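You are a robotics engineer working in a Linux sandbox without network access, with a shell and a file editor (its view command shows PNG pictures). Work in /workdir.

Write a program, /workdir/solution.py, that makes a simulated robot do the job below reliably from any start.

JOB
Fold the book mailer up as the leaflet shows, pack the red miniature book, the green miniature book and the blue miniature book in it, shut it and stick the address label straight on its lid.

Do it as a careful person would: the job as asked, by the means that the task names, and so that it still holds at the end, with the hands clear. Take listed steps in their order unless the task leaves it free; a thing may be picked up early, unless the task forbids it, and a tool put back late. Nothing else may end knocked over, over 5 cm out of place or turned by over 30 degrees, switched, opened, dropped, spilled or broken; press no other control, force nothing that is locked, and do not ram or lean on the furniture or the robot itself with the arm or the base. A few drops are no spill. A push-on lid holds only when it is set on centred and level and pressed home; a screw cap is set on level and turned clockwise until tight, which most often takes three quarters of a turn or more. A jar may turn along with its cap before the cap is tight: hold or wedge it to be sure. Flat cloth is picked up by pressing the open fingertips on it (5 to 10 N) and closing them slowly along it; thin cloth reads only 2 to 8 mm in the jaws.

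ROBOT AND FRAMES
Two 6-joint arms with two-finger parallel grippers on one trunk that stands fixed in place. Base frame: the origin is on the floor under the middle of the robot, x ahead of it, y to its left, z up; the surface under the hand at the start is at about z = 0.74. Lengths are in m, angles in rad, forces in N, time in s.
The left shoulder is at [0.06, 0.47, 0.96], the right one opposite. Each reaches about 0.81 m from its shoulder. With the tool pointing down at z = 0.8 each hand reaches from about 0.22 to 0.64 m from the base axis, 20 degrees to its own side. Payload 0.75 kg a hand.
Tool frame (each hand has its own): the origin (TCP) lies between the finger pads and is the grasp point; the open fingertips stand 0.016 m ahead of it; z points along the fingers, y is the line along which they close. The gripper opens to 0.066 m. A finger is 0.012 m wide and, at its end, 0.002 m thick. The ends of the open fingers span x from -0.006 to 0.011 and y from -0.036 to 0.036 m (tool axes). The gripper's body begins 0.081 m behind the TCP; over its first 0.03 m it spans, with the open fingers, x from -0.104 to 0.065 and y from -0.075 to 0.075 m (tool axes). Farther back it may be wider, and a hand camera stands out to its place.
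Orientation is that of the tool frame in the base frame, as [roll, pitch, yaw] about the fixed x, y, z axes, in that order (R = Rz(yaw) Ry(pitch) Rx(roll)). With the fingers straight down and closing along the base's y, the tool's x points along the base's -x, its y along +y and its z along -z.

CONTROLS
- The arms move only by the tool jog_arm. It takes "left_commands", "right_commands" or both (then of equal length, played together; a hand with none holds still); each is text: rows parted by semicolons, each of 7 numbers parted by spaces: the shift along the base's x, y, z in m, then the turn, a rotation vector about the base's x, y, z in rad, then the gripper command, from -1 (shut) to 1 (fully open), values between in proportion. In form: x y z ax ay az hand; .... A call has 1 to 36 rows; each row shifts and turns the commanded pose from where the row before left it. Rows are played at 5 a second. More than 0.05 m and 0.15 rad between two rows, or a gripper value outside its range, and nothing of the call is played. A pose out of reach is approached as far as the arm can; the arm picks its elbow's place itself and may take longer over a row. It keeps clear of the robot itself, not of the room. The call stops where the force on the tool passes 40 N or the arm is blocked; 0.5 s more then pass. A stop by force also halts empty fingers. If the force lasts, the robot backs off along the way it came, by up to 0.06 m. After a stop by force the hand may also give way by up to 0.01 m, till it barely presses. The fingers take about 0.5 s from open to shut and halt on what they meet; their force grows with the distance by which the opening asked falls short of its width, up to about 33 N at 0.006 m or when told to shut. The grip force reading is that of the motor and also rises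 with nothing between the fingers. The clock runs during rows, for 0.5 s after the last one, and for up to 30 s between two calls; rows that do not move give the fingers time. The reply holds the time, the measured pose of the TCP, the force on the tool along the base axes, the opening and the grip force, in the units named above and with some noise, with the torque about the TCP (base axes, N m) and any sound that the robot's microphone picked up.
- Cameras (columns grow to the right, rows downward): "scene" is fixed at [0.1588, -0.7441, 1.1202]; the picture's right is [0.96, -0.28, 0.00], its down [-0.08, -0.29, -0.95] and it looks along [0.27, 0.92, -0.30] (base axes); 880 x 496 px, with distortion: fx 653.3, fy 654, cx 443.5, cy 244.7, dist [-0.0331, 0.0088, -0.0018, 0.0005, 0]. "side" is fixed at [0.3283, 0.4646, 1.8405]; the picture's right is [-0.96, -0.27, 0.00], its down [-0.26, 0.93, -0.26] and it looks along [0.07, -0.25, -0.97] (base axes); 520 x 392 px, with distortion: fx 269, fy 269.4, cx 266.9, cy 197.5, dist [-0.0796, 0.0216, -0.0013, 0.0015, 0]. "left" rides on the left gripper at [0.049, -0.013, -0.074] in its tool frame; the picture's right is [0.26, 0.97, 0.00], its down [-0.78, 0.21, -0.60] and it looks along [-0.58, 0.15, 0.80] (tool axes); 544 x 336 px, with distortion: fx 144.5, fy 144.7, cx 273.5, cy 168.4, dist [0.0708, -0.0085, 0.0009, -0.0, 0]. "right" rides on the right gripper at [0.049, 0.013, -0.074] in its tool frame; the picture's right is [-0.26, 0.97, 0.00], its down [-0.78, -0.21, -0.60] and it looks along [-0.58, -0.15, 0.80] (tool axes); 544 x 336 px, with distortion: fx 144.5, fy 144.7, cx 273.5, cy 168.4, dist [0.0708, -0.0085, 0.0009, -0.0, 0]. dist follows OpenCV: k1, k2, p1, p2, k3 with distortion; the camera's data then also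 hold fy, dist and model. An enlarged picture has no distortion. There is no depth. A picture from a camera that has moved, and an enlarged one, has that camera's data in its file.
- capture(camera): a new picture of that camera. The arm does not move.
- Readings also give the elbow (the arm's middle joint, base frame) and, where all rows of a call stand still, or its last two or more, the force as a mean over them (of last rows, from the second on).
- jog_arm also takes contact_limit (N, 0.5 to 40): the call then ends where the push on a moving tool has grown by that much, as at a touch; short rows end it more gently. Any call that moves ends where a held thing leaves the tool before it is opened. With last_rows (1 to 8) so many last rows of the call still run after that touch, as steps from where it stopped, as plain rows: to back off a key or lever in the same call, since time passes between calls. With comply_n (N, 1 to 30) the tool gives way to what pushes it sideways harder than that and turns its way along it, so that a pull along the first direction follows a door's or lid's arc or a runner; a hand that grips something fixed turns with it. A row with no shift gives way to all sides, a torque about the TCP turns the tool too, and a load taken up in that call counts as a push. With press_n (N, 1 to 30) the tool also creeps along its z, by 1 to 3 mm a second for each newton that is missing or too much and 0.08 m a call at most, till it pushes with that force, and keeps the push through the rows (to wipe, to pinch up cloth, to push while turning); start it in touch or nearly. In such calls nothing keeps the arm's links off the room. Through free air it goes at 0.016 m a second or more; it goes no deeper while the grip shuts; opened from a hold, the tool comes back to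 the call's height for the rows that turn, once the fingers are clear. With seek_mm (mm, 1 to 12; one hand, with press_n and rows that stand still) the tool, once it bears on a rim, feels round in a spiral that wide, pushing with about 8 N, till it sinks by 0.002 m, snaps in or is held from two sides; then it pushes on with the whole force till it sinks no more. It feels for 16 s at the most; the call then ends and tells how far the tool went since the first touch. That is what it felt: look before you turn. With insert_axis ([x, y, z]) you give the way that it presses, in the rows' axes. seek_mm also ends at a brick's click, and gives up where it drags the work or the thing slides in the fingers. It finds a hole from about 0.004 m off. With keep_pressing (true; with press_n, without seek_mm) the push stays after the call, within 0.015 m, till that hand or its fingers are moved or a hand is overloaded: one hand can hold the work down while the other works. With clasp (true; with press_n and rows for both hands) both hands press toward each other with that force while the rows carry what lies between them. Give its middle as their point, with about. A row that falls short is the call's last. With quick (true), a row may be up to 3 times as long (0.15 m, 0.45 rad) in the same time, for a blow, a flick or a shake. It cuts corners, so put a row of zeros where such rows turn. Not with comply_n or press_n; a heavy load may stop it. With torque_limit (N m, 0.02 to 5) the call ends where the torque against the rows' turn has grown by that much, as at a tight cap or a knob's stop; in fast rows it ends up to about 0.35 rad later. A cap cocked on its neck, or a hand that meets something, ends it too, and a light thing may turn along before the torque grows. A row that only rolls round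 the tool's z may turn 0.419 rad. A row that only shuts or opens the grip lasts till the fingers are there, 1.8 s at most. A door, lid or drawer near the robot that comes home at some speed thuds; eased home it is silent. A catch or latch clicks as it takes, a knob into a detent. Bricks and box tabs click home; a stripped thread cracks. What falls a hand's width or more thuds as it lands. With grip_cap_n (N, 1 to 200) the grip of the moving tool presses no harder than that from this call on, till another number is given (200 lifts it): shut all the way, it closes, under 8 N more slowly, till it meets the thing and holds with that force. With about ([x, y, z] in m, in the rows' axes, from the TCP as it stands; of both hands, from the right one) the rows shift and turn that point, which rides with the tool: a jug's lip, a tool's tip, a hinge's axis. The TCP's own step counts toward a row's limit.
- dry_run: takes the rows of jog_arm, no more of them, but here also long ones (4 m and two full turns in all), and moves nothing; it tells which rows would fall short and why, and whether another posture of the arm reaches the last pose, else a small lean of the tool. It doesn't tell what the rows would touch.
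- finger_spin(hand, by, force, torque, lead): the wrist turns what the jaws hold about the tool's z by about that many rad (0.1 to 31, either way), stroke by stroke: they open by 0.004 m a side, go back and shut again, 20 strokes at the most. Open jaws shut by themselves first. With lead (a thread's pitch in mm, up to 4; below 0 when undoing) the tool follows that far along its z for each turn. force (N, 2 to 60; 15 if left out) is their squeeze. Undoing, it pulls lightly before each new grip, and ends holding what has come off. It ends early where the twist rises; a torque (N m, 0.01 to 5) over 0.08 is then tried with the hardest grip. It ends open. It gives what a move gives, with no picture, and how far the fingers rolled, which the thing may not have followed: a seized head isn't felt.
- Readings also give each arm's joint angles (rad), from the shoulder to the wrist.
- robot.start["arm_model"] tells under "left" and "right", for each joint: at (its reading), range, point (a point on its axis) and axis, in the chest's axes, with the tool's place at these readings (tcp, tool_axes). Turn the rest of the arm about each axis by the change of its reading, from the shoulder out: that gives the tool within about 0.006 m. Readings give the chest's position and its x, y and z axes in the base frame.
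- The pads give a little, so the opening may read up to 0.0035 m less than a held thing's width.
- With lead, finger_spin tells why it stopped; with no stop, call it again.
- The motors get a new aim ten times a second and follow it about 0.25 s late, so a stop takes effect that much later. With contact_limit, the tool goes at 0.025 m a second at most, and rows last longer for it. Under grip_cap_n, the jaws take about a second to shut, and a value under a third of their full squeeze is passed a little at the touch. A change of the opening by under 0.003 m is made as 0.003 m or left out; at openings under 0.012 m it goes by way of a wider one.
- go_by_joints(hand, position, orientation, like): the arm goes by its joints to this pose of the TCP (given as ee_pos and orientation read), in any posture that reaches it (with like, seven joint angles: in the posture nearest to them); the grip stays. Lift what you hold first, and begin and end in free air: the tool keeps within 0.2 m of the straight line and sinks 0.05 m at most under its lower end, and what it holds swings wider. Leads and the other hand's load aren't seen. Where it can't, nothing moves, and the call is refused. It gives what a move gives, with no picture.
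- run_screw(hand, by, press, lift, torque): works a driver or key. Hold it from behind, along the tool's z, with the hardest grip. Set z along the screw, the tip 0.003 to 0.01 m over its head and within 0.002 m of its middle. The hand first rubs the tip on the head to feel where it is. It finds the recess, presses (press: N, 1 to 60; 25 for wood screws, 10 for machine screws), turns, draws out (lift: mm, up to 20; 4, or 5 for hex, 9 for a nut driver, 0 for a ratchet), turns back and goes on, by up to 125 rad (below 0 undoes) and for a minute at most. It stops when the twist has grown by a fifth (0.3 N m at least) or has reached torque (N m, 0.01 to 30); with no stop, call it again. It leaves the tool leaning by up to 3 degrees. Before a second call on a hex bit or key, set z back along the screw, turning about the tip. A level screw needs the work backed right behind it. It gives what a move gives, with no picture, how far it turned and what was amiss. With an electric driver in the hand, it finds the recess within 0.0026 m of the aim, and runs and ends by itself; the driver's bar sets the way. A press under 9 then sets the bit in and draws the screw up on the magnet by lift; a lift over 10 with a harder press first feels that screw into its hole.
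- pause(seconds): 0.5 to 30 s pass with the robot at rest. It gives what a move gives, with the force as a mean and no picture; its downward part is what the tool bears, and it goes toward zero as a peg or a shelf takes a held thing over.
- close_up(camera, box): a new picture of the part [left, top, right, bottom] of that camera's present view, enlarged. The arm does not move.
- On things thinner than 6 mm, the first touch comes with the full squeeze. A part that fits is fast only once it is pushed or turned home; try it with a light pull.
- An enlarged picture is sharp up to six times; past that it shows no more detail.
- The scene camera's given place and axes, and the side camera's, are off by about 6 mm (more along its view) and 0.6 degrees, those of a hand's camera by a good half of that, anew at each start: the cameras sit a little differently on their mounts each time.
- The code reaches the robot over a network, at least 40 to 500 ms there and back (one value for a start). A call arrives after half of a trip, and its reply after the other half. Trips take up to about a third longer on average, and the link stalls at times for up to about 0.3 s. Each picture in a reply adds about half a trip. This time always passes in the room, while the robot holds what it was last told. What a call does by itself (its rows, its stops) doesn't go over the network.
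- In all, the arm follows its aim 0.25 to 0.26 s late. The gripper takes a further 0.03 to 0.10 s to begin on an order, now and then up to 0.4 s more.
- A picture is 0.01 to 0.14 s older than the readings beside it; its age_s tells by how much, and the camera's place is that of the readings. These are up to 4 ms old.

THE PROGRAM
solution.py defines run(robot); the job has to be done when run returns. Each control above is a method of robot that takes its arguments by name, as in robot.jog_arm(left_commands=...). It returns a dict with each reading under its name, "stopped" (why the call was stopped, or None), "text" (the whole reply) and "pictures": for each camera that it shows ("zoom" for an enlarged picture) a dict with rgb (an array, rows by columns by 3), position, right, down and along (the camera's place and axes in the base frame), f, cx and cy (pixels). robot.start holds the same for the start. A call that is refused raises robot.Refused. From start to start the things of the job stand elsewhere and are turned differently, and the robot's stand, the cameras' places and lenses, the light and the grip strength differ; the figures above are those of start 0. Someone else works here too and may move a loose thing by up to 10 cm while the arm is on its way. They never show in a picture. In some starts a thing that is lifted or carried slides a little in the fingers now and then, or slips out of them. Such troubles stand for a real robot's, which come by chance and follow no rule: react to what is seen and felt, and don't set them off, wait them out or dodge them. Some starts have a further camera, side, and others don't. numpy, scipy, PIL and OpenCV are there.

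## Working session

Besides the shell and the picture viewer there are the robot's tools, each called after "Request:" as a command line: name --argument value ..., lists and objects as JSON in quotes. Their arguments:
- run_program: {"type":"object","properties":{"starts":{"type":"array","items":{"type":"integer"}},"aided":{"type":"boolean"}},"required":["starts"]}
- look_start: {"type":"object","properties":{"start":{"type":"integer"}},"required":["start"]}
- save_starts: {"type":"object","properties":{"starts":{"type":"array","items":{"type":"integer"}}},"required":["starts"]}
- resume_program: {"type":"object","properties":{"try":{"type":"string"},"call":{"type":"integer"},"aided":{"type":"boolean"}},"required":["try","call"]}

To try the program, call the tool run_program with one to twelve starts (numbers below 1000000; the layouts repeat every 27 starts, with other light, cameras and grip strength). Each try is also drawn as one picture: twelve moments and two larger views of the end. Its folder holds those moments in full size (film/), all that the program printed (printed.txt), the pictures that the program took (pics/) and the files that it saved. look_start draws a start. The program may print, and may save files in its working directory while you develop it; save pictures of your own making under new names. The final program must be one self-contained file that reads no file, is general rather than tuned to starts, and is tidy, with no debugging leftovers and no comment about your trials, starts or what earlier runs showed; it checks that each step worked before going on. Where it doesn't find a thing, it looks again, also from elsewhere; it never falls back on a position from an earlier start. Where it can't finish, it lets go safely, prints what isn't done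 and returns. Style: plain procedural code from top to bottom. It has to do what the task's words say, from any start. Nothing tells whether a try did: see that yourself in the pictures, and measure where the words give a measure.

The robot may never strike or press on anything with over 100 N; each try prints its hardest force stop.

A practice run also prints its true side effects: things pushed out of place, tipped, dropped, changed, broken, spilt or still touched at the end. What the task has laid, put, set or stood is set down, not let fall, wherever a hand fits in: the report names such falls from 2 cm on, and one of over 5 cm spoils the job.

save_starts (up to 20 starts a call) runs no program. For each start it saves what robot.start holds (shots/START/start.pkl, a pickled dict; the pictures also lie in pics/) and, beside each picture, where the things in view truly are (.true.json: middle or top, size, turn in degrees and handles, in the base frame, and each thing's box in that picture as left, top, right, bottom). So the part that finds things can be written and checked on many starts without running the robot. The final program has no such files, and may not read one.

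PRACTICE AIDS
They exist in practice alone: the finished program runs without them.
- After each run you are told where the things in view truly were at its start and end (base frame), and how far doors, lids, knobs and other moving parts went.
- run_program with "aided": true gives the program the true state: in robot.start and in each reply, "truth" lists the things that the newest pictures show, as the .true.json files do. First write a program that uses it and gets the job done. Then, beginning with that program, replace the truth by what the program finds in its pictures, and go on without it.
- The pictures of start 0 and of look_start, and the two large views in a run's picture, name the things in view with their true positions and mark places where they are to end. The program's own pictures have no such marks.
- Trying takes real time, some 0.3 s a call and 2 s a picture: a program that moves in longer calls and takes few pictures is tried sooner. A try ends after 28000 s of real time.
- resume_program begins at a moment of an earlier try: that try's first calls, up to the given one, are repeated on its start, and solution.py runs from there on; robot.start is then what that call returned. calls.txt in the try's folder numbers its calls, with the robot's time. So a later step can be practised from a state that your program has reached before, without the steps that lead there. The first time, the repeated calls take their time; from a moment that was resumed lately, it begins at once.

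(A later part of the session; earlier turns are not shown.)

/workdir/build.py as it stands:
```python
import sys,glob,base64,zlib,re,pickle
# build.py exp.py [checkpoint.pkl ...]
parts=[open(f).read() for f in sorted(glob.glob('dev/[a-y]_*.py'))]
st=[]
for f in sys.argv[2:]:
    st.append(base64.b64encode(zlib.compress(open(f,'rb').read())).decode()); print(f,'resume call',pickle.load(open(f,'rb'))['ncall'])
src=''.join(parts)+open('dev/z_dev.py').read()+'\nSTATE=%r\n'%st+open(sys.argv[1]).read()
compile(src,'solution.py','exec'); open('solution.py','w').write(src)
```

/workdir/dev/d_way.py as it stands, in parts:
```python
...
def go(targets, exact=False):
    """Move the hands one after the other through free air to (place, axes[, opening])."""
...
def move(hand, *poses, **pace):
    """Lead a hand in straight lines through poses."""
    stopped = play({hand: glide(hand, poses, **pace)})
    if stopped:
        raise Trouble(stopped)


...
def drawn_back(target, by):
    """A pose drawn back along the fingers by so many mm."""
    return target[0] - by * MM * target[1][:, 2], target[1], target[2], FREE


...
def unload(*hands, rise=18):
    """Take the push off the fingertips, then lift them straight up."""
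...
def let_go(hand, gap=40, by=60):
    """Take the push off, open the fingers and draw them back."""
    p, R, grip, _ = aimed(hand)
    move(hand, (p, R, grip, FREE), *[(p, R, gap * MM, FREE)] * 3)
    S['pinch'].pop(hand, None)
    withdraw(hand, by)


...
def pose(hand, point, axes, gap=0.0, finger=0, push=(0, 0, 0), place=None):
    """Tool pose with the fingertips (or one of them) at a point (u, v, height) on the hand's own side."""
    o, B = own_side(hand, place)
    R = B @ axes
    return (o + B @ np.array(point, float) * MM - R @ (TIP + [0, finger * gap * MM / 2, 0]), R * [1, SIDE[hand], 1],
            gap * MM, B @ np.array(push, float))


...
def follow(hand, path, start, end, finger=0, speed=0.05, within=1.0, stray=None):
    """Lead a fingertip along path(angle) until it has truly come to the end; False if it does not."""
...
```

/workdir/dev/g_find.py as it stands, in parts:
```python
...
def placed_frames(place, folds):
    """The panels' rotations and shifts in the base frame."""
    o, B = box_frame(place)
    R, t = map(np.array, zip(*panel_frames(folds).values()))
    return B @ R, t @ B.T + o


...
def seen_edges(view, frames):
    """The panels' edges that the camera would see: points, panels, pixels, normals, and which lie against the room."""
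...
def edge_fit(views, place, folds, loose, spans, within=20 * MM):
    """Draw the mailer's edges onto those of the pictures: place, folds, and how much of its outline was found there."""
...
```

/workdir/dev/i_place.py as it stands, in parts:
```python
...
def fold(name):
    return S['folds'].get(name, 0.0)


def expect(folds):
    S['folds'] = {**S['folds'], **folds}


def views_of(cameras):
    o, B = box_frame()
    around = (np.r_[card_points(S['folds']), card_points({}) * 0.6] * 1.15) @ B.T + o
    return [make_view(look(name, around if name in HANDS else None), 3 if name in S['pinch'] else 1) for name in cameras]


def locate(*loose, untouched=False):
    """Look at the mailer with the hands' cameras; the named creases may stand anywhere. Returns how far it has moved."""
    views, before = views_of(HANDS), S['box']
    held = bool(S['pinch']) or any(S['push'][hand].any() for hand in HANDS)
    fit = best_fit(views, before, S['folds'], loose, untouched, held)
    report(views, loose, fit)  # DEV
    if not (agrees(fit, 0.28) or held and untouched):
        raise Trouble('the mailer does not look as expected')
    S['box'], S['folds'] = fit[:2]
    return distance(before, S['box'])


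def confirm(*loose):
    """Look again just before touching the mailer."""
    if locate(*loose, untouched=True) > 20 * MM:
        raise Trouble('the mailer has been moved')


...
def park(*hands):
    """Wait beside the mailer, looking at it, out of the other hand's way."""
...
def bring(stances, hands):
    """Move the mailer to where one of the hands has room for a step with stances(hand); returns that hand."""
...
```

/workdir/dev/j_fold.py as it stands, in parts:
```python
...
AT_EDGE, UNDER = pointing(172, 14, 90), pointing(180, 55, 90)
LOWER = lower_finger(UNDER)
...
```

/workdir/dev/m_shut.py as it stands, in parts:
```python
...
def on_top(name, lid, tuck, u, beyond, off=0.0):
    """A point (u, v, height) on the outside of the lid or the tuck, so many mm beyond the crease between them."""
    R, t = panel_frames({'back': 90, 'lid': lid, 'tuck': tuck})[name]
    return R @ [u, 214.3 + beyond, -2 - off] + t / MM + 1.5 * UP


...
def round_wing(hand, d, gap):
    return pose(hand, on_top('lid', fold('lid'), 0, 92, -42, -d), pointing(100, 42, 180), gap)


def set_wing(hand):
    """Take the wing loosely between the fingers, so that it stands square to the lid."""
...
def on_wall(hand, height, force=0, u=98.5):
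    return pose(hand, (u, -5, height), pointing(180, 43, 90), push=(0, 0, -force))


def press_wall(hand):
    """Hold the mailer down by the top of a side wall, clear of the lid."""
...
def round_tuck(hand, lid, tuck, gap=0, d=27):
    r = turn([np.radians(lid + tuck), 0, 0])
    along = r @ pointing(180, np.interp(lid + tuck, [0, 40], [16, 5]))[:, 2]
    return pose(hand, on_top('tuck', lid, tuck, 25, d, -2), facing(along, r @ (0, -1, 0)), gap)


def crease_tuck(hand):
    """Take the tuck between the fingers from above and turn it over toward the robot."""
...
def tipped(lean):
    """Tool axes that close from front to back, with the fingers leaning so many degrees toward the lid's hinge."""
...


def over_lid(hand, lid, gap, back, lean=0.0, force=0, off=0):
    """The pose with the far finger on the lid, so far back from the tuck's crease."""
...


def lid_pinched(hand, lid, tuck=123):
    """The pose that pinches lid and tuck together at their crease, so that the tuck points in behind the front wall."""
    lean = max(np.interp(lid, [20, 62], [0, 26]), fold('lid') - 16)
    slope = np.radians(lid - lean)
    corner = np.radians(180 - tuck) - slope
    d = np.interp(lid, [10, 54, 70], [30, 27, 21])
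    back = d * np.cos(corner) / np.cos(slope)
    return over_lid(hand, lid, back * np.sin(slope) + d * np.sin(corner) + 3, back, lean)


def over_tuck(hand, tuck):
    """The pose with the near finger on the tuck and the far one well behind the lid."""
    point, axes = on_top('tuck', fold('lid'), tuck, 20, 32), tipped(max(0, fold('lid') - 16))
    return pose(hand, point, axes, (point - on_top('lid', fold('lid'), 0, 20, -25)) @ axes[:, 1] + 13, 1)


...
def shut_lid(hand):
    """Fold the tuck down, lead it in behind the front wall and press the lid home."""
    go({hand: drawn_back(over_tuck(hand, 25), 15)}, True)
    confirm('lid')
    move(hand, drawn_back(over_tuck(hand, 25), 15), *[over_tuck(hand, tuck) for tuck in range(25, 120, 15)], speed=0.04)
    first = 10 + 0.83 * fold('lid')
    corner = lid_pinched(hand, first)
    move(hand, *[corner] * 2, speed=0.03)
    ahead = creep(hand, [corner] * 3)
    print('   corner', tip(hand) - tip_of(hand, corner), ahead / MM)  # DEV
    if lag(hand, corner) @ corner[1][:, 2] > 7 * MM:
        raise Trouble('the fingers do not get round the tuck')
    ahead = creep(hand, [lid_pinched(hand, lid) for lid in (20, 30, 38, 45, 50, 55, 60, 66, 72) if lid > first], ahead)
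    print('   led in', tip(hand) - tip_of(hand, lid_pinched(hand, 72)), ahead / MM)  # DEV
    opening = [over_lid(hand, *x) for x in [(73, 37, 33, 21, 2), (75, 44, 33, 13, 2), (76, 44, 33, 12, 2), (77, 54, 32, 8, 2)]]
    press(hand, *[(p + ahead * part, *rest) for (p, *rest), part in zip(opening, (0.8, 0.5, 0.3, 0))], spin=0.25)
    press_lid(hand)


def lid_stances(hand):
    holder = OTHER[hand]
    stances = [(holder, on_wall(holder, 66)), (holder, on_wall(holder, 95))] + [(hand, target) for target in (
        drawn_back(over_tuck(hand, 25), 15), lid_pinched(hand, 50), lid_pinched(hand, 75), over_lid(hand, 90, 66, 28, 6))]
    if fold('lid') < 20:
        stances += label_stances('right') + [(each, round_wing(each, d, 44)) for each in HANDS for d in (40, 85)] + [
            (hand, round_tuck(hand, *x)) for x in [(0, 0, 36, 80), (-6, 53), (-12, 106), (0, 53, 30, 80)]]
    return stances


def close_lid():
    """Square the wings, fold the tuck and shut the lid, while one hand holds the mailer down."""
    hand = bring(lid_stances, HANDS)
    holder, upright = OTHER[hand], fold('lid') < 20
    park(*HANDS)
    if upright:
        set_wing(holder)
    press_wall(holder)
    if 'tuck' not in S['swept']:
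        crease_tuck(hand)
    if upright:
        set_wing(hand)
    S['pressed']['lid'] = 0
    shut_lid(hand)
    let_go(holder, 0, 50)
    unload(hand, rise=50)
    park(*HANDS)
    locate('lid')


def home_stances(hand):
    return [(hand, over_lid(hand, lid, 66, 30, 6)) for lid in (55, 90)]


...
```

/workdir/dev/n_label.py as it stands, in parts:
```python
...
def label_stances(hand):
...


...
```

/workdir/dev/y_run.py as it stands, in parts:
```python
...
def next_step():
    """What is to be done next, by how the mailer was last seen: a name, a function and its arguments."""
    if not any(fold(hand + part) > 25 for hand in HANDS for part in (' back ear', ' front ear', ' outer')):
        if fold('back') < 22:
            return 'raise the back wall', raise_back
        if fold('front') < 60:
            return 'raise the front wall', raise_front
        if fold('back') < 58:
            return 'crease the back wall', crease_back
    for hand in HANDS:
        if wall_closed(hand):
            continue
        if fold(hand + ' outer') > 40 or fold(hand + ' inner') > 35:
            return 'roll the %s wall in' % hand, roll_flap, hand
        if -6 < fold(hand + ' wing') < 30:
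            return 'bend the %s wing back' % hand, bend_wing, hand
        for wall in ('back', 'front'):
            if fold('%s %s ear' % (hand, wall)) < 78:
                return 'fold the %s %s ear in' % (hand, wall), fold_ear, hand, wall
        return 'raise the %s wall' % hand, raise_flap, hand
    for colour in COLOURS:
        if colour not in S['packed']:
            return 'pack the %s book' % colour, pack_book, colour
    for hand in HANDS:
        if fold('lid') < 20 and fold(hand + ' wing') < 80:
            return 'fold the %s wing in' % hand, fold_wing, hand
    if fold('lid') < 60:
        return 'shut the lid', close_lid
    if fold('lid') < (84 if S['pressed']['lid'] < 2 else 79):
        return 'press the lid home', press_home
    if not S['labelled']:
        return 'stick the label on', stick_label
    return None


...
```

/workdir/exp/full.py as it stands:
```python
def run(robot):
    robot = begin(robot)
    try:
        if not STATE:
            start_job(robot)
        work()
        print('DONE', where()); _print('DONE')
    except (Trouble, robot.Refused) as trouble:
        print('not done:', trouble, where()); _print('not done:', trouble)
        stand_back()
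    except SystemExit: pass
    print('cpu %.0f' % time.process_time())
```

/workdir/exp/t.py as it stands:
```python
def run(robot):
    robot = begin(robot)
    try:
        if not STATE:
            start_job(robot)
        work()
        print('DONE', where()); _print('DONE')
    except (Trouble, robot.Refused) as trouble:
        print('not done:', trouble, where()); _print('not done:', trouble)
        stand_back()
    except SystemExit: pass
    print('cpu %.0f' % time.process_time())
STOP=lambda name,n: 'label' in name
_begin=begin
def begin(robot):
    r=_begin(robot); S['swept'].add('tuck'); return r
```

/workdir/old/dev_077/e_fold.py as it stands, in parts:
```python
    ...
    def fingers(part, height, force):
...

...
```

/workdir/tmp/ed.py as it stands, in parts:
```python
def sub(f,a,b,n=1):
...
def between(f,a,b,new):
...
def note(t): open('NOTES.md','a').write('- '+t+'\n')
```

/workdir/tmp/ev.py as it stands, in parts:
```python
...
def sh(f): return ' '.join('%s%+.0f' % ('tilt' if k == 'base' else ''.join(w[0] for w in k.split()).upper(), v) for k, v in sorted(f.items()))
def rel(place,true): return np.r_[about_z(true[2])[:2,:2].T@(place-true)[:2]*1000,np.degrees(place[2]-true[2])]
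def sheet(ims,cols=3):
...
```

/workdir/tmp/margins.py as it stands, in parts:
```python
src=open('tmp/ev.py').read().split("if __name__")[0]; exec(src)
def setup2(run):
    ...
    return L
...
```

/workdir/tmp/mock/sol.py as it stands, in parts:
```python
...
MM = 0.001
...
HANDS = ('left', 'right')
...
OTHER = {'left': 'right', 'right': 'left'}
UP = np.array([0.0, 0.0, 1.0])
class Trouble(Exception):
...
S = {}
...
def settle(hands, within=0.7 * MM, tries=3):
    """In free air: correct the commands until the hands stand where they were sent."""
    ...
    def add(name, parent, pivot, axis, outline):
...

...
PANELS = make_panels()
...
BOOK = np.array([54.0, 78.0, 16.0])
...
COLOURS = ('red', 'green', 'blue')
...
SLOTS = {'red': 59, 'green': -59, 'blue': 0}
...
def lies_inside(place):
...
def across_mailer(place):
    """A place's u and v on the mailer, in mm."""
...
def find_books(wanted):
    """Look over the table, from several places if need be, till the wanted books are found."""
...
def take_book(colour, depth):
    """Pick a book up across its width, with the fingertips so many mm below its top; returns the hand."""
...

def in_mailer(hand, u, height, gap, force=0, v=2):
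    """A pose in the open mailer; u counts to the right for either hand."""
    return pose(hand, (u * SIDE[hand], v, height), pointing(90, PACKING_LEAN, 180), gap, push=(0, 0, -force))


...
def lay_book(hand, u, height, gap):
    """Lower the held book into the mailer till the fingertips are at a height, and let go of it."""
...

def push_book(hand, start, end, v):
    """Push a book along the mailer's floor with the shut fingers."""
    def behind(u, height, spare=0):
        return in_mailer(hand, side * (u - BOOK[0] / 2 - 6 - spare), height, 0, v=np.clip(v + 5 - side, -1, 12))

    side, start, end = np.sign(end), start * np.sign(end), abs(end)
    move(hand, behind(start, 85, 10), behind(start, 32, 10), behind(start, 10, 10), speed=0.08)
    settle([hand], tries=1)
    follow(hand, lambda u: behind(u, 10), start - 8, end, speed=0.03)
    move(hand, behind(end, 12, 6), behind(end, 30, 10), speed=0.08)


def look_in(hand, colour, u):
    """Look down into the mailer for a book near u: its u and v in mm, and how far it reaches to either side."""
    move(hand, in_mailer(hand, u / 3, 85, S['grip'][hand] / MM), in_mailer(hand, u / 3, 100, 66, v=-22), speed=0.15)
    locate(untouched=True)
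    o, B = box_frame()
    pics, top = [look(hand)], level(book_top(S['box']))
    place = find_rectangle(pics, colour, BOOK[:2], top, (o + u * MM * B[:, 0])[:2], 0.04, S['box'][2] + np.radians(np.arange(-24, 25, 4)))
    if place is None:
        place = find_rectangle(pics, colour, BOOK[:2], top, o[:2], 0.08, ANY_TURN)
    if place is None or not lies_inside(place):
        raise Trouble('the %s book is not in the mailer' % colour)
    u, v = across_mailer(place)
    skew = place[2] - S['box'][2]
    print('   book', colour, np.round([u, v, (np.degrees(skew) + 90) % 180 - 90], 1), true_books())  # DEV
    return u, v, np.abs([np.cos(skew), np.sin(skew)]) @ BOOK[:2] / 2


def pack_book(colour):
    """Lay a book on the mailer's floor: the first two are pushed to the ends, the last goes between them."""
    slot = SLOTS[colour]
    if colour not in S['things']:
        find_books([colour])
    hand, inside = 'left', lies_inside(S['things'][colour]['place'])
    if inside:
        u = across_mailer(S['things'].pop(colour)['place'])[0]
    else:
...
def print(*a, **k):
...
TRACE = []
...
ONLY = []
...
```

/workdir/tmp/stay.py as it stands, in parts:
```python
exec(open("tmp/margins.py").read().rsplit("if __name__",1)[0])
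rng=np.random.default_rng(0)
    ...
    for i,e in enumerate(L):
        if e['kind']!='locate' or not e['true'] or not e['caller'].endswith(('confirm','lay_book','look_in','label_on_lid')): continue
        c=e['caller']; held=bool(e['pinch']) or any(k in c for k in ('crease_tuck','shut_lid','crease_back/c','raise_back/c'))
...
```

```bash
cd /workdir && cat > tmp/inview.py <<'E'
exec(open("tmp/margins.py").read().rsplit("if __name__",1)[0])
for run in sys.argv[1:]:
    L=setup2(run); S['swept']=set(PANELS)-{'tuck'}; out=[]
    for i,e in enumerate(L):
        if e['kind']!='locate' or not e['true'] or not e['caller'].endswith(('lay_book','look_in')): continue
        V=views_of(e); t=e['true'][0]; r=[]
        for views in ([V[0],V[1]],[V[0]],[V[1]],[V[0],{**V[1],'doubt':5}]):
            fit=edge_fit(views,e['box'],e['folds'],(),(10,7,5,4,3),5*MM)
            r.append('%5.1f,%5.1f,%4.1f n%3d'%(*rel(fit[0],t),fit[2]))
        print(run[4:],i,e['caller'][-8:],' | '.join(r),flush=True)
E
(python3 tmp/inview.py 094_start48 094_start28 > tmp/o1.txt &  python3 tmp/inview.py 094_start33 094_start39 > tmp/o2.txt; wait); cat tmp/o1.txt tmp/o2.txt
```

```text
start48 48 lay_book  -1.7,  0.4,-0.0 n 73 |  -1.8,  1.7, 0.6 n 50 |  -7.1,  0.2,-0.7 n 22 |  -2.1,  1.4, 0.4 n 72
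start48 49 /look_in  -1.5,  0.9,-0.1 n117 |  -1.3,  1.3, 0.2 n 85 |  -3.3,  1.9,-1.2 n 35 |  -1.3,  1.4, 0.2 n116
start48 51 /look_in  -1.3,  0.4,-0.1 n127 |  -0.6,  0.6, 0.1 n 83 |  -6.8,  1.6,-0.8 n 47 |  -0.7,  0.5, 0.1 n129
start48 53 /look_in  -1.8,  0.2,-0.1 n128 |  -1.5,  0.1, 0.0 n 90 |  -5.5,  1.7,-0.7 n 35 |  -1.5,  0.2,-0.0 n125
start48 59 lay_book  -2.9, -0.4,-0.9 n 83 |  -2.8, -0.4,-0.8 n 52 |  -5.8,  1.3,-1.2 n 33 |  -2.6, -0.4,-0.8 n 84
start48 60 /look_in  -3.1,  1.1,-0.6 n120 |  -2.7,  1.4, 0.2 n 81 |  -5.1,  1.4,-1.3 n 34 |  -3.2,  1.3,-0.2 n118
start48 62 /look_in  -4.5,  1.3,-0.4 n117 |  -3.9,  1.4, 0.0 n 84 |  -0.7,  1.7,-1.0 n 35 |  -3.7,  1.2, 0.0 n119
start48 64 /look_in  -4.2,  0.5, 0.1 n122 |  -3.8,  1.3, 0.0 n 85 |   0.7, -2.8, 0.1 n 37 |  -3.5,  1.3, 0.1 n118
start48 67 lay_book  -4.4,  0.7, 0.2 n 74 |  -4.0,  0.9, 0.3 n 51 |  -7.3,  0.3,-0.2 n 21 |  -4.2,  0.9, 0.3 n 76
start48 68 /look_in  -5.0,  1.2,-0.1 n118 |  -4.7,  1.0, 0.1 n 90 |  -7.2,  2.9,-0.8 n 29 |  -4.9,  1.1, 0.1 n116
start28 53 lay_book  -0.8,  0.1, 0.2 n125 |  -0.3,  0.4, 0.1 n 57 |  -1.1, -2.6, 0.3 n 71 |  -0.4,  0.1,-0.0 n127
start28 54 /look_in  -1.2, -0.9,-0.2 n165 |  -0.6,  0.8, 0.1 n 83 |  -1.5, -3.1, 0.2 n 88 |  -0.8,  0.8,-0.0 n167
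start28 56 /look_in  -1.3, -1.4,-0.2 n177 |  -1.1, -0.7,-0.3 n 91 |  -1.5, -3.5,-0.1 n 91 |  -1.1, -0.7,-0.4 n177
start28 58 /look_in  -1.1, -1.6, 0.0 n174 |  -0.8, -1.1, 0.1 n 90 |  -1.3, -2.3, 0.0 n 86 |  -0.8, -1.2,-0.0 n175
start28 61 lay_book  -1.4, -0.9,-0.0 n145 |  -1.2, -0.7,-0.1 n 64 |  -1.6, -2.1,-0.2 n 97 |  -1.3, -0.5,-0.1 n145
start28 62 /look_in  -1.2, -1.5, 0.1 n180 |  -0.8, -1.4,-0.0 n 90 |  -1.4, -3.0, 0.1 n101 |  -0.9, -0.8,-0.0 n184
start28 64 /look_in  -1.3, -1.6, 0.1 n185 |  -0.9, -1.6,-0.0 n 94 |  -1.7, -2.5, 0.1 n105 |  -1.1, -1.3,-0.0 n188
start28 67 lay_book  -1.0, -2.2, 0.4 n136 |  -1.1,  0.6, 0.6 n 68 |  -1.4, -3.6, 0.3 n 72 |  -0.8, -0.1, 0.3 n140
start28 68 /look_in  -1.1, -5.5, 1.1 n188 |  -0.9, -3.7, 0.1 n 90 |  -1.6, -3.7, 1.3 n 92 |  -1.1, -4.2, 0.8 n186
start33 50 lay_book   0.4,  1.1,-0.2 n212 |   2.3,  1.4, 0.1 n 58 |  -0.4,  1.1,-0.2 n153 |   2.0,  2.4,-0.3 n212
start33 51 /look_in   0.1,  1.1,-0.3 n287 |   0.6,  1.4, 0.0 n101 |  -0.7,  0.9,-0.2 n199 |   0.5,  1.4,-0.2 n288
start33 53 /look_in  -0.2,  1.0,-0.3 n290 |   0.4,  1.0,-0.1 n103 |  -0.7,  0.9,-0.3 n189 |   0.2,  1.0,-0.3 n288
start33 55 /look_in  -0.3,  1.0,-0.4 n297 |   0.2,  0.9,-0.2 n103 |  -0.9,  0.9,-0.3 n197 |   0.1,  1.0,-0.3 n293
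start33 58 lay_book  -0.1,  0.9,-0.7 n224 |   0.1,  1.6,-0.0 n 67 |  -0.5,  1.0,-0.6 n161 |   0.5,  0.9,-0.5 n222
start33 59 /look_in  -0.0,  1.2,-0.5 n291 |   0.5,  1.4,-0.3 n102 |  -0.5,  0.8,-0.5 n208 |   0.2,  1.4,-0.5 n295
start33 61 /look_in   0.1,  1.2,-0.2 n304 |   0.8,  0.4,-0.1 n 97 |  -0.5,  0.8,-0.2 n203 |   0.4,  1.3,-0.2 n307
start33 64 lay_book  -0.4,  2.1,-0.6 n202 |   0.4,  2.9,-0.4 n 82 |  -1.0,  2.2,-0.9 n135 |   1.3,  1.2,-0.7 n213
start33 65 /look_in  -0.3,  0.2,-0.1 n267 |   0.2, -0.8, 0.1 n104 |  -0.2, -2.8, 2.3 n150 |   0.1, -0.8, 0.0 n267
start39 42 lay_book  -0.7,  0.1,-0.2 n132 |  -0.0,  0.2,-0.0 n 53 |  -1.4,  0.6,-0.1 n 79 |  -0.1,  0.0,-0.2 n134
start39 43 /look_in  -0.7,  0.4,-0.6 n190 |  -0.7,  1.2,-0.4 n 76 |  -0.9, -0.6,-0.4 n119 |  -0.7,  1.0,-0.8 n194
start39 45 /look_in  -0.4, -0.0,-0.3 n175 |  -0.1,  0.3,-0.2 n 77 |  -0.7, -1.0,-0.3 n 91 |  -0.3,  0.1,-0.4 n175
start39 47 /look_in  -0.7,  0.2,-0.2 n171 |  -0.3,  0.2,-0.1 n 76 |  -0.9, -0.3,-0.2 n 99 |  -0.5,  0.4,-0.3 n173
start39 50 lay_book  -0.6, -0.4, 0.0 n154 |  -1.4,  0.4,-0.3 n 61 |  -1.2, -1.3, 0.2 n 96 |  -0.3,  0.1,-0.2 n158
start39 51 /look_in  -0.8,  0.5,-0.4 n209 |  -0.2,  1.5, 0.1 n 85 |  -1.3, -0.4,-0.2 n127 |  -0.3,  1.3,-0.7 n216
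start39 53 /look_in  -0.9,  0.1,-0.3 n203 |  -0.6,  0.5,-0.2 n 74 |  -1.1, -0.7,-0.3 n135 |  -0.7,  0.8,-0.4 n207
start39 56 lay_book  -0.9, -0.7,-0.2 n115 |  -0.8, -0.2,-0.1 n 52 |  -1.2, -1.3,-0.1 n 67 |  -0.6, -0.3,-0.2 n116
start39 57 /look_in  -0.8,  0.0,-0.2 n184 |  -0.5,  0.9,-0.0 n 84 |  -1.1, -1.2,-0.1 n 96 |  -0.5,  1.2,-0.3 n185
```

```bash
cd /workdir && cat > tmp/big.py <<'E'
exec(open("tmp/margins.py").read().rsplit("if __name__",1)[0])
L=setup2(sys.argv[1]); ims=[]
for i in sys.argv[2:]:
    e=L[int(i)]; V=views_of(e)
    for place,folds in (e['fit'][:2],e['true']):
        v=V[0]; im=np.clip(v['pic']['rgb'][...,::-1].astype(float)**.7*5.5,0,255).astype('u1')
        pts,pan,x,ac,ol=seen_edges(v,placed_frames(place,folds)); k=800/im.shape[1]; im=cv2.resize(im,None,fx=k,fy=k)
        for a,o in zip(x,ol): cv2.circle(im,tuple(((a+.5)*k*4-2).round().astype(int)),5,(255,0,255) if o else (255,255,0),-1,cv2.LINE_AA,2)
        ims.append(im)
    print(sh({k:v for k,v in e['fit'][1].items() if abs(v)>1})); print(sh({k:v for k,v in e['true'][1].items() if abs(v)>1}))
sheet(ims,2)
E
python3 tmp/big.py 094_start48 64
```

```text
B+88 F+90 LBE+88 LFE+90 LI+88 LO+93 LT+87 LW-4 L+4 RBE+90 RFE+90 RI+90 RO+87 RT+89 RW-13 T-2
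B+90 F+90 LBE+89 LFE+89 LI+90 LO+90 LT+90 LW-11 RBE+90 RFE+90 RI+90 RO+87 RT+89 RW-13
```

View /workdir/tmp/a.png

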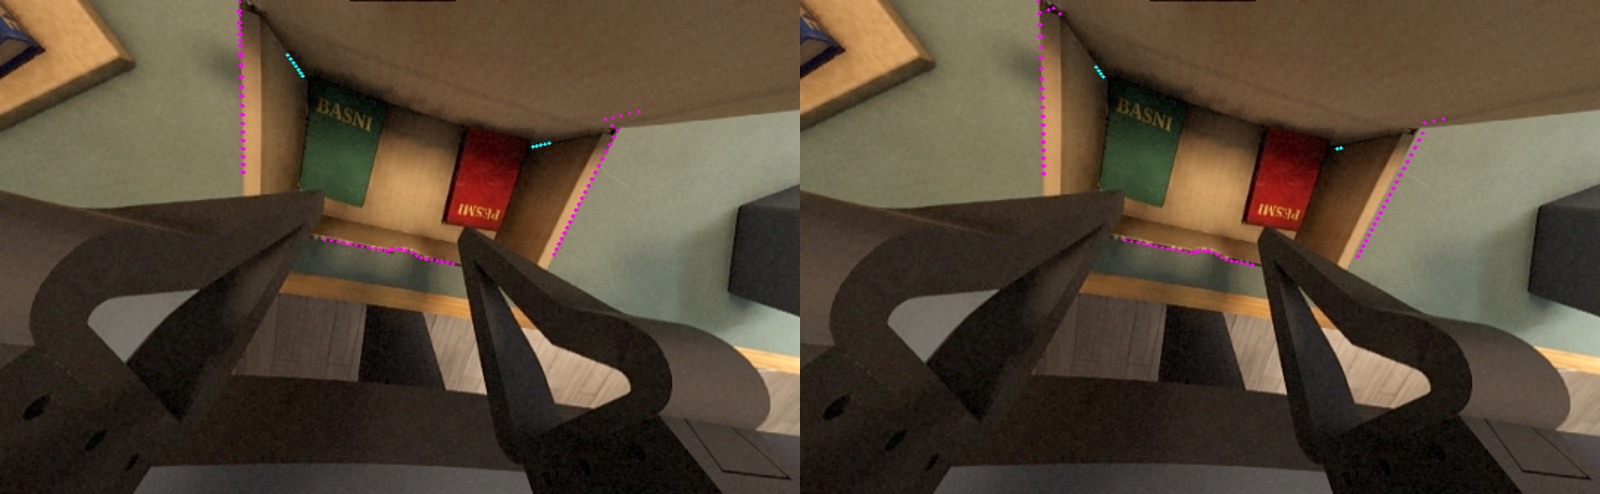

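```bash
cd /workdir && cat > tmp/e1.py <<'E'
exec(open('tmp/ed.py').read())
sub('i','''    views, before = views_of(HANDS), S['box']
''','''    for hand in filter(wall_closed, HANDS):
        expect({hand + ' outer': 89, hand + ' top': 90, hand + ' inner': 90, 'back': 90, 'front': 90})
    views, before = views_of(HANDS), S['box']
''')
sub('m','''def home_stances(hand):''','''def under_tuck(hand, lid, u=74):
    return pose(hand, on_top('tuck', lid, fold('tuck'), u, 20, -8) - 9 * UP, UNDER, 66, LOWER)


def open_stances(hand):
    return [(OTHER[hand], on_wall(OTHER[hand], height)) for height in (66, 95)] + [
        (hand, under_tuck(hand, *x)) for x in [(fold('lid') + 4, 115), (fold('lid'),), (-25,), (35, 115)]]


def open_lid():
    """Lift a half-shut lid by its tuck and bend it back, so that it stands up again."""
    hand = bring(open_stances, HANDS)
    park(*HANDS)
    press_wall(OTHER[hand])
    go({hand: under_tuck(hand, fold('lid') + 4, 115)}, True)
    confirm()
    lid = fold('lid') + 4
    move(hand, under_tuck(hand, lid, 115), *[under_tuck(hand, angle) for angle in np.linspace(lid, -25, 10)], speed=0.06)
    move(hand, *[under_tuck(hand, angle) for angle in (-10, 5, 20, 30)], under_tuck(hand, 30, 115), speed=0.06)
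    expect({'lid': 10})
    let_go(OTHER[hand], 0, 50)
    park(*HANDS)
    locate('lid')


def home_stances(hand):''')
sub('y','''    if fold('lid') < 60:
        return 'shut the lid', close_lid
''','''    if fold('lid') < 30:
        return 'shut the lid', close_lid
    if fold('lid') < 60:
        return 'open the half-shut lid', open_lid
''')
note('run096-099: new shut_lid OK on 39, 48; 48 lid blocked at 80 by book at u=-67 (closed wall folds drifted -> now reset in locate); lean for half-shut fails -> open_lid from the side')
E
python3 tmp/e1.py && cat exp/full.py > exp/t.py; cat >> exp/t.py <<'E'
STOP=lambda name,n: 'label' in name or n>1
_begin=begin
def begin(robot):
    r=_begin(robot); S['swept'].add('tuck'); return r
_open=open_lid
def open_lid():
    TRACE[:]=['side','scene']; ONLY[:]=['lid','tuck','left wing','right wing']
    _open()
    TRACE[:]=[]
E
python3 build.py exp/t.py runs/094_start39/ck_600.pkl; cat tmp/ed.py; sed -n 1,200p mock.py | grep -n "argv\|def \|expect" | head -30
```

```text
runs/094_start39/ck_600.pkl resume call 600
def sub(f,a,b,n=1):
    f=f if '/' in f else __import__('glob').glob('dev/%s_*.py'%f)[0]
    s=open(f).read(); assert s.count(a)>=1,(f,a); open(f,'w').write(s.replace(a,b) if n==0 else s.replace(a,b,n))
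def between(f,a,b,new):
    f=f if '/' in f else __import__('glob').glob('dev/%s_*.py'%f)[0]
    s=open(f).read(); i=s.index(a); j=s.index(b,i) if b else len(s); open(f,'w').write(s[:i]+new+s[j:])
def note(t): open('NOTES.md','a').write('- '+t+'\n')
4:N=int(sys.argv[1]); V='-v' in sys.argv; C='-c' in sys.argv
5:def layout(n):
14:def line():
17:def fplay(tracks,**o):
19:    def low(k,v): w[k]=min(w.get(k,(9,'')),v)
34:def fjump(h,q): S['aim'][h]=q; S['q'][h]=q.copy(); S['command'][h]=S['read'][h]=chain(h,q)[:2]
35:def fsurvey():
38:def frect(pics,colour,size,z,middle,reach,*yaws):
46:if '-r' in sys.argv:
48:    def rf(h): _rf(h); G['expect']({h+' outer':70,h+' top':45,h+' inner':45} if h=='right' else {h+' outer':90,h+' top':90,h+' inner':90})
50:if '-q' in sys.argv: G['print']=lambda *a,**k:None
54:pick=[int(a) for a in sys.argv[2:] if a.lstrip('-').isdigit()]
```

Request:
resume_program --try "094_start39" --call 600 --aided true

```text
start 39: the program ran to its end; ended at 1199 s after 137 calls; force stops 0; side effects: none; picture: runs/100_start39/film.png
truly, at the start (base frame, m): book mailer middle [0.306, -0.029, 0.741], turned -104.0 degrees; miniature book middle [0.358, 0.368, 0.76], turned -66.0 degrees; book mailer inside top [0.31, -0.029, 0.743], turned -104.0 degrees; miniature book middle [0.454, 0.417, 0.76], turned -63.0 degrees; miniature book middle [0.549, 0.467, 0.76], turned -60.0 degrees; address label middle [0.257, -0.362, 0.815], turned -73.0 degrees; book mailer back wall middle [0.387, -0.049, 0.741], turned to -0.0 degrees (shut 90.0, open 0.0); book mailer left back ear middle [0.415, 0.071, 0.741], turned to 0.0 degrees (shut 90.0, open 0.0); book mailer left outer wall middle [0.339, 0.103, 0.741], turned to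 -0.0 degrees (shut 90.0, open 0.0); book mailer front wall middle [0.226, -0.009, 0.741], turned to 0.0 degrees (shut 90.0, open 0.0); book board middle [0.454, 0.417, 0.746], turned -63.0 degrees; book mailer lid middle [0.466, -0.068, 0.741], turned to -0.0 degrees (shut 90.0, open 0.0); book mailer left wall top middle [0.347, 0.136, 0.741], turned to -0.0 degrees (shut 90.0, open 0.0); book mailer left front ear middle [0.257, 0.11, 0.741], turned to -0.0 degrees (shut 90.0, open 0.0); book mailer left lid wing middle [0.494, 0.043, 0.741], turned to 0.0 degrees (shut 90.0, open 0.0); book mailer right back ear middle [0.356, -0.167, 0.741], turned to 0.0 degrees (shut 90.0, open 0.0)
truly, at the end (base frame, m): book mailer middle [0.411, 0.062, 0.741], turned -91.0 degrees; miniature book middle [0.415, 0.002, 0.751], turned 90.0 degrees; book mailer inside top [0.415, 0.062, 0.743], turned -91.0 degrees; miniature book middle [0.414, 0.125, 0.751], turned 87.0 degrees; miniature book middle [0.413, 0.063, 0.751], turned 89.0 degrees; address label middle [0.257, -0.362, 0.815], turned -73.0 degrees; book mailer left wall top middle [0.413, 0.163, 0.804], turned to 94.3 degrees (shut 90.0, open 0.0); book mailer right wall top middle [0.409, -0.038, 0.805], turned to 87.4 degrees (shut 90.0, open 0.0); book mailer left outer wall middle [0.413, 0.166, 0.773], turned to 89.6 degrees (shut 90.0, open 0.0); book mailer left lid wing middle [0.414, 0.155, 0.779], turned to 89.0 degrees (shut 90.0, open 0.0); book mailer right outer wall middle [0.409, -0.041, 0.773], turned to 89.6 degrees (shut 90.0, open 0.0); book mailer right lid wing middle [0.411, -0.03, 0.779], turned to 89.1 degrees (shut 90.0, open 0.0); book mailer left inner wall middle [0.413, 0.159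, 0.773], turned to 85.1 degrees (shut 90.0, open 0.0); book mailer right inner wall middle [0.409, -0.034, 0.774], turned to 91.9 degrees (shut 90.0, open 0.0); book board middle [0.454, 0.417, 0.746], turned -63.0 degrees; book mailer lid middle [0.411, 0.062, 0.802], turned to 91.4 degrees (shut 90.0, open 0.0)
truly, parts that move: book mailer back wall turns from 90 (shut) to 0 (open) degrees: -0 at the start, -0 to 91.2 on the way, 91.2 at the end; book mailer left back ear turns from 90 (shut) to 0 (open) degrees: 0 at the start, 0 to 89.5 on the way, 89.5 at the end; book mailer left outer wall turns from 90 (shut) to 0 (open) degrees: -0 at the start, -0 to 89.6 on the way, 89.6 at the end; book mailer front wall turns from 90 (shut) to 0 (open) degrees: 0 at the start, 0 to 90.8 on the way, 89.2 at the end; book mailer lid turns from 90 (shut) to 0 (open) degrees: -0 at the start, -16.7 to 91.5 on the way, 91.4 at the end; book mailer left wall top turns from 90 (shut) to 0 (open) degrees: -0 at the start, -0 to 94.4 on the way, 94.3 at the end; book mailer left front ear turns from 90 (shut) to 0 (open) degrees: -0 at the start, -0 to 89.5 on the way, 89.5 at the end; book mailer left lid wing turns from 90 (shut) to 0 (open) degrees: 0 at the start, 0 to 89.5 on the way, 89 at the end
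```

```bash
cd /workdir && cut -c1-170 runs/100_start39/out.txt
```

```text
>> open the half-shut lid [600, 1026s] 421,55,-93 B91 F89 LW90 L52 RW89 T49
   plan open_stances left 43 None
  601 press_wall:2043 box 0,1,0 LW90 L52 RW89 T49 | r [99, -7, 93] g0.0 F[8, -8, 5]
  604 press_wall:2043 box 0,1,0 LW90 L52 RW89 T49 | r [97, -6, 96] g0.0 F[0, 0, -8]
  607 press_wall:2043 box 0,1,0 LW90 L52 RW89 T49 | r [98, -3, 98] g0.0 F[-8, 9, -5]
  610 press_wall:2043 box 0,1,0 LW90 L52 RW89 T49 | r [100, -4, 93] g0.0 F[0, 1, 3]
    ~ 614 id/open_lid/press_wall/c m[0,0,0] n220 s0.86  | e[0,-1,0] 
  615 press_wall:2046 box -0,1,0 LW90 L52 RW89 T49 | r [100, -4, 70] g0.0 F[0, 2, 5]
  618 press_wall:2047 box -0,1,0 LW90 L52 RW89 T49 | r [99, -6, 68] g0.0 F[-1, 1, 3]
  621 press_wall:2047 box -0,1,0 LW90 L52 RW89 T49 | r [100, -6, 67] g0.0 F[6, -6, 3]
  624 press_wall:2047 box -0,1,0 LW90 L52 RW89 T49 | r [98, -5, 70] g0.0 F[0, -1, -7]
  627 press_wall:2048 box -0,1,0 LW90 L52 RW89 T49 | r [98, -6, 65] g0.0 F[4, -5, 15]
   on wall [98.3 -5.7 64.6]
  630 open_lid:2178 box -0,1,-0 LW90 L52 RW89 T49 | l [96, -50, 124] g65.4 F[0, 2, 4]
  633 open_lid:2178 box -0,1,-0 LW90 L52 RW89 T49 | l [96, -51, 127] g65.4 F[-3, 10, -7]
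  636 open_lid:2178 box -0,1,-0 LW90 L52 RW89 T49 | l [96, -50, 126] g65.4 F[3, -5, 4]
    ~ 640 open_lid/open_lid/c m[0,0,0] n84 s0.72  | e[0,-1,0] 
   misfit 4
  641 open_lid:2181 box 0,3,-1 LW90 L-17 RW89 T49 | l [54, 77, 187] g65.8 F[5, -15, -1]
  644 open_lid:2182 box -1,4,-1 LW90 RW89 T49 | l [97, -18, 166] g65.4 F[-4, 11, -5]
  647 open_lid:2184 box -1,4,-1 LW90 RW89 T49 | r [97, -5, 65] g0.0 F[2, -3, 1]
  650 open_lid:2184 box -1,4,-1 LW90 RW89 T49 | r [131, -3, 104] g0.0 F[-9, 10, -5]
  653 park:1239 box -1,4,-1 LW90 RW89 T49 | l [206, -20, 185] g65.4 F[0, 0, -7]
  656 park:1239 box -1,4,-1 LW90 RW89 T49 | r [206, -18, 187] g65.9 F[-1, 2, -5]
    ~ 660 open_lid/open_lid m[-1,2,-1] n289 s0.60 L0 | e[0,-2,0] 
>> shut the lid [660, 1069s] 424,55,-95 B90 F90 LW90 RW89 T55
   plan lid_stances left 21 [410.  60. -90.]
   tight route right -0.5631193641583327 [112.2 -13.6]
    ~ 666 ing/carry/steady_front/c m[1,-1,0] n226 s0.76  | e[2,-3,0] 
    ~ 672 close_lid/bring m[2,4,0] n96 s0.67 tilt0 | e[2,3,1] 
   plan lid_stances left 17 None
    ~ 679 close_lid/set_wing/c m[-1,-3,-1] n248 s0.68  | e[1,-1,0] T=49(+6)
    ~ 690 close_lid/press_wall/c m[-1,-1,0] n234 s0.61  | e[0,-2,0] 
   on wall [100.7  -7.2  64. ]
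    ~ 700 close_lid/set_wing/c m[0,3,0] n116 s0.51  | e[0,1,-1] 
    ~ 711 close_lid/shut_lid/c m[0,2,-1] n60 s0.37 L2 | e[0,1,0] T=49(+6)
   corner [-2.7  0.1 -0.1] [ 1.4  2.1 -1.9]
   led in [-0.1  2.4  4.9] [ 4.5  6.9 -5.4]
   lid pressed [ 23.1 -18.6  62.7]
    ~ 737 close_lid m[-1,-4,1] n384 s0.79 L85 | e[0,-1,0] 
>> stick the label on [737, 1199s] 412,60,-91 B91 F89 LW90 L85 RW89 T88
cpu 17
```

```bash
cd /workdir && cat > tmp/e2.py <<'E'
exec(open('tmp/ed.py').read())
between('l','def push_book','def look_in','''def push_book(hand, start, end, v):
    """Push a book along the mailer's floor with the shut fingers."""
    def behind(u, height, spare=0):
        return in_mailer(hand, side * (u - BOOK[0] / 2 - 6 - spare), height, 0, v=np.clip(v + 8 - side, 0, 13))

    side, start, end = np.sign(end), start * np.sign(end), abs(end)
    move(hand, behind(start, 85, 10), behind(start, 32, 10), behind(start, 10, 10), speed=0.08)
    settle([hand], tries=1)
    follow(hand, lambda u: behind(u, 10), start - 8, end, speed=0.03)
    move(hand, behind(end, 12, 6), behind(end, 30, 10), speed=0.08)


def draw_book(hand, u, by, v):
    """Draw a book back from the side wall with the fingertips pressed on it."""
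    def on_book(drawn, height=20, force=5):
        return in_mailer(hand, np.sign(u) * (abs(u) - 16 - drawn), height, 0, force, np.clip(v, -5, 10))

    move(hand, on_book(0, 85, 0), on_book(0, 26, 0), speed=0.08)
    settle([hand], tries=1)
    move(hand, on_book(0, force=0), on_book(0), speed=0.03)
    follow(hand, on_book, 0, by + 1, speed=0.02)
    unload(hand)


''')
between('l','def pack_book',None,'''def seat_book(hand, colour, u, pushes):
    """Bring a book to its end of the floor, but not into the way of the lid's wing; returns the u of its inner edge."""
    side, aim = np.sign(SLOTS[colour]), abs(SLOTS[colour])
    for attempt in range(4):
        u, v, half = look_in(hand, colour, u)
        short = min(abs(SLOTS[colour]), 88 - half) - side * u
        if attempt == 3 or half > 38 or -3.5 < short < (2.5 if pushes else np.inf):
            return u - side * half
        if short > 0:
            aim += 0.8 * short * (short < 14)
            push_book(hand, u, side * aim, v)
        else:
            draw_book(hand, u, -short, v)
        u = SLOTS[colour]


def pack_book(colour):
    """Lay a book on the mailer's floor: the first two are pushed to the ends, the last goes between them."""
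    slot = SLOTS[colour]
    if colour not in S['things']:
        find_books([colour])
    hand, inside = 'left', lies_inside(S['things'][colour]['place'])
    if inside:
        u = across_mailer(S['things'].pop(colour)['place'])[0]
    else:
        u = np.sign(slot) * 28 if slot else np.clip(np.mean(list(S['packed'].values())), -6, 6)
    bring(pack_stances, [hand])
    park(OTHER[hand])
    if hand in S['pinch']:
        let_go(hand)
    if inside:
        go({hand: in_mailer(hand, 0, 100, 66)})
    else:
        hand = take_book(colour, 10 if slot else 7)
        lay_book(hand, u, *((8, 61) if slot else (22, 59)))
    if slot:
        S['packed'][colour] = seat_book(hand, colour, u, True)
    else:
        S['packed'][colour] = look_in(hand, colour, u)[0]
        for neighbour in COLOURS[:2]:
            seat_book(hand, neighbour, SLOTS[neighbour], False)
''')
sub('l','def in_mailer(hand, u, height, gap, force=0, v=2):','def in_mailer(hand, u, height, gap, force=0, v=0):')
# half-shut handling now belongs to open_lid
sub('m',"lean = max(np.interp(lid, [20, 62], [0, 26]), fold('lid') - 16)","lean = np.interp(lid, [20, 62], [0, 26])")
sub('m',"tipped(max(0, fold('lid') - 16))","tipped(0)")
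sub('m','''    first = 10 + 0.83 * fold('lid')
    corner = lid_pinched(hand, first)
''','''    corner = lid_pinched(hand, 10 + 0.5 * fold('lid'))
''')
sub('m',"(20, 30, 38, 45, 50, 55, 60, 66, 72) if lid > first]","(20, 30, 38, 45, 50, 55, 60, 66, 72)]")
between('m','def lid_stances','    S[\'pressed\'][\'lid\'] = 0','''def lid_stances(hand):
    holder = OTHER[hand]
    return label_stances('right') + [(each, round_wing(each, d, 44)) for each in HANDS for d in (40, 85)] + [
        (holder, on_wall(holder, 66)), (holder, on_wall(holder, 95))] + [
        (hand, round_tuck(hand, *x)) for x in [(0, 0, 36, 80), (-6, 53), (-12, 106), (0, 53, 30, 80)]] + [(hand, target) for target in (
            drawn_back(over_tuck(hand, 25), 15), lid_pinched(hand, 50), lid_pinched(hand, 75), over_lid(hand, 90, 66, 28, 6))]


def close_lid():
    """Square the wings, fold the tuck and shut the lid, while one hand holds the mailer down."""
    hand = bring(lid_stances, HANDS)
    holder = OTHER[hand]
    park(*HANDS)
    set_wing(holder)
    press_wall(holder)
    if 'tuck' not in S['swept']:
        crease_tuck(hand)
    set_wing(hand)
''')
sub('m',"expect({'lid': 10})","expect({'lid': 0})")
between('y','''    for hand in HANDS:
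        if fold('lid') < 20''','''    if fold('lid') < (84''','''    if fold('lid') < 18:
        for hand in HANDS:
            if fold(hand + ' wing') < 80:
                return 'fold the %s wing in' % hand, fold_wing, hand
        return 'shut the lid', close_lid
    if fold('lid') < 60:
        return 'open the half-shut lid', open_lid
''')
note('run100: open_lid WORKS (rest resets to 0), then shut OK. books: seat_book w/ draw_book, blue released at h22')
E
python3 tmp/e2.py && cat exp/full.py > exp/t.py; cat >> exp/t.py <<'E'
STOP=lambda name,n: 'wing' in name
_work=work
def work():
    go({'left': in_mailer('left',0,100,66)})
    for c in COLOURS[:2]: seat_book('left',c,SLOTS[c],False)
    raise SystemExit
E
python3 build.py exp/t.py runs/094_start48/ck_504.pkl
```

```text
runs/094_start48/ck_504.pkl resume call 504
```

Request:
resume_program --try "094_start48" --call 504 --aided true

```text
start 48: the program ran to its end; ended at 829 s after 19 calls; force stops 0; side effects: none; picture: runs/101_start48/film.png
truly, at the start (base frame, m): book mailer middle [0.383, 0.097, 0.741], turned -60.0 degrees; miniature book middle [0.587, 0.496, 0.76], turned 125.0 degrees; book mailer inside top [0.386, 0.099, 0.743], turned -60.0 degrees; miniature book middle [0.501, 0.431, 0.76], turned 128.0 degrees; miniature book middle [0.416, 0.365, 0.76], turned 131.0 degrees; address label middle [0.379, -0.344, 0.815], turned -55.0 degrees; book mailer front wall middle [0.311, 0.056, 0.741], turned to 0.0 degrees (shut 90.0, open 0.0); book mailer right front ear middle [0.374, -0.05, 0.741], turned to -0.0 degrees (shut 90.0, open 0.0); book mailer left front ear middle [0.251, 0.162, 0.741], turned to -0.0 degrees (shut 90.0, open 0.0); book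 mailer right outer wall middle [0.45, -0.02, 0.741], turned to -0.0 degrees (shut 90.0, open 0.0); book mailer right wall top middle [0.468, -0.05, 0.741], turned to -0.0 degrees (shut 90.0, open 0.0); book mailer left outer wall middle [0.315, 0.214, 0.741], turned to -0.0 degrees (shut 90.0, open 0.0); book board middle [0.501, 0.431, 0.746], turned 128.0 degrees; book mailer back wall middle [0.455, 0.139, 0.741], turned to -0.0 degrees (shut 90.0, open 0.0); book mailer left lid wing middle [0.467, 0.279, 0.741], turned to 0.0 degrees (shut 90.0, open 0.0); book mailer right inner wall middle [0.485, -0.079, 0.741], turned to -0.0 degrees (shut 90.0, open 0.0)
truly, at the end (base frame, m): book mailer middle [0.387, 0.085, 0.741], turned -90.0 degrees; miniature book middle [0.396, 0.024, 0.751], turned 93.0 degrees; book mailer inside top [0.391, 0.085, 0.743], turned -90.0 degrees; miniature book middle [0.398, 0.146, 0.751], turned -90.0 degrees; miniature book middle [0.389, 0.092, 0.751], turned -90.0 degrees; address label middle [0.379, -0.344, 0.815], turned -55.0 degrees; book mailer lid middle [0.438, 0.084, 0.854], turned to 0.3 degrees (shut 90.0, open 0.0); book mailer front wall middle [0.336, 0.085, 0.773], turned to 90.2 degrees (shut 90.0, open 0.0); book mailer left wall top middle [0.388, 0.185, 0.805], turned to 89.3 degrees (shut 90.0, open 0.0); book mailer tuck flap middle [0.437, 0.084, 0.932], turned to 0.0 degrees (shut 90.0, open 0.0); book mailer left front ear middle [0.359, 0.185, 0.771], turned to 89.4 degrees (shut 90.0, open 0.0); book mailer left inner wall middle [0.388, 0.181, 0.774], turned to 90.0 degrees (shut 90.0, open 0.0); book mailer left outer wall middle [0.388, 0.188, 0.773], turned to 89.6 degrees (shut 90.0, open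 0.0); book mailer back wall middle [0.439, 0.084, 0.773], turned to 90.3 degrees (shut 90.0, open 0.0); book mailer left lid wing middle [0.443, 0.199, 0.854], turned to -10.7 degrees (shut 90.0, open 0.0); book mailer left back ear middle [0.417, 0.185, 0.771], turned to 89.5 degrees (shut 90.0, open 0.0)
truly, parts that move: book mailer front wall turns from 90 (shut) to 0 (open) degrees: 0 at the start, 0 to 160.8 on the way, 90.2 at the end; book mailer right front ear turns from 90 (shut) to 0 (open) degrees: -0 at the start, -76.8 to 172 on the way, 89.5 at the end; book mailer left front ear turns from 90 (shut) to 0 (open) degrees: -0 at the start, -76.8 to 172 on the way, 89.4 at the end; book mailer right outer wall turns from 90 (shut) to 0 (open) degrees: -0 at the start, -0.4 to 90.5 on the way, 89.6 at the end; book mailer right wall top turns from 90 (shut) to 0 (open) degrees: -0 at the start, -0 to 98.7 on the way, 89.2 at the end; book mailer left outer wall turns from 90 (shut) to 0 (open) degrees: -0 at the start, -0 to 90.4 on the way, 89.6 at the end; book mailer back wall turns from 90 (shut) to 0 (open) degrees: -0 at the start, -0 to 90.4 on the way, 90.3 at the end; book mailer left lid wing turns from 90 (shut) to 0 (open) degrees: 0 at the start, -15.6 to 27.1 on the way, -10.7 at the end
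```

```bash
cd /workdir && cut -c1-170 runs/101_start48/out.txt; python3 build.py exp/full.py;  (python3 mock.py 12 -c 2>&1 | grep -E '^      [0-9]|tight|trying|DONE|not done|Error' | head -12) & (python3 mock.py 24 -c 2>&1 | grep -E '^      [0-9]|tight|trying|DONE|not done|Error' | head -12); wait
```

```text
    ~ 508 seat_book/look_in m[3,0,0] n142 s0.69  | e[-2,1,0] 
   book red [59.5  8.3  4.3] [[61, 9, 10, 3], [-67, 8, 10, -1], [-7, 1, 10, 0]]
    ~ 512 seat_book/look_in m[1,-2,1] n135 s0.56  | e[-1,-1,0] LW=-11(+6)
   book green [-64.9   9.3  -0.7] [[61, 9, 10, 3], [-67, 8, 10, -1], [-7, 1, 10, 0]]
    ~ 522 seat_book/look_in m[2,1,0] n141 s0.56  | e[-1,-1,0] LW=-11(+6)
   book green [-58.   12.2   0.6] [[61, 9, 10, 3], [-61, 10, 10, 0], [-7, 2, 10, 0]]
cpu 2
      283 take_label:2277 6 table right 2 finger-feeder
      284 take_label:2280 9 table right 2 finger-feeder
DONE 400,80,-90 B90 F90 LW90 L90 RW90 T90
DONE
      288 take_label:2277 6 table right -1 finger-feeder
      289 take_label:2280 9 table right 0 finger-feeder
DONE 410,60,-90 B90 F90 LW90 L90 RW90 T90
DONE
```

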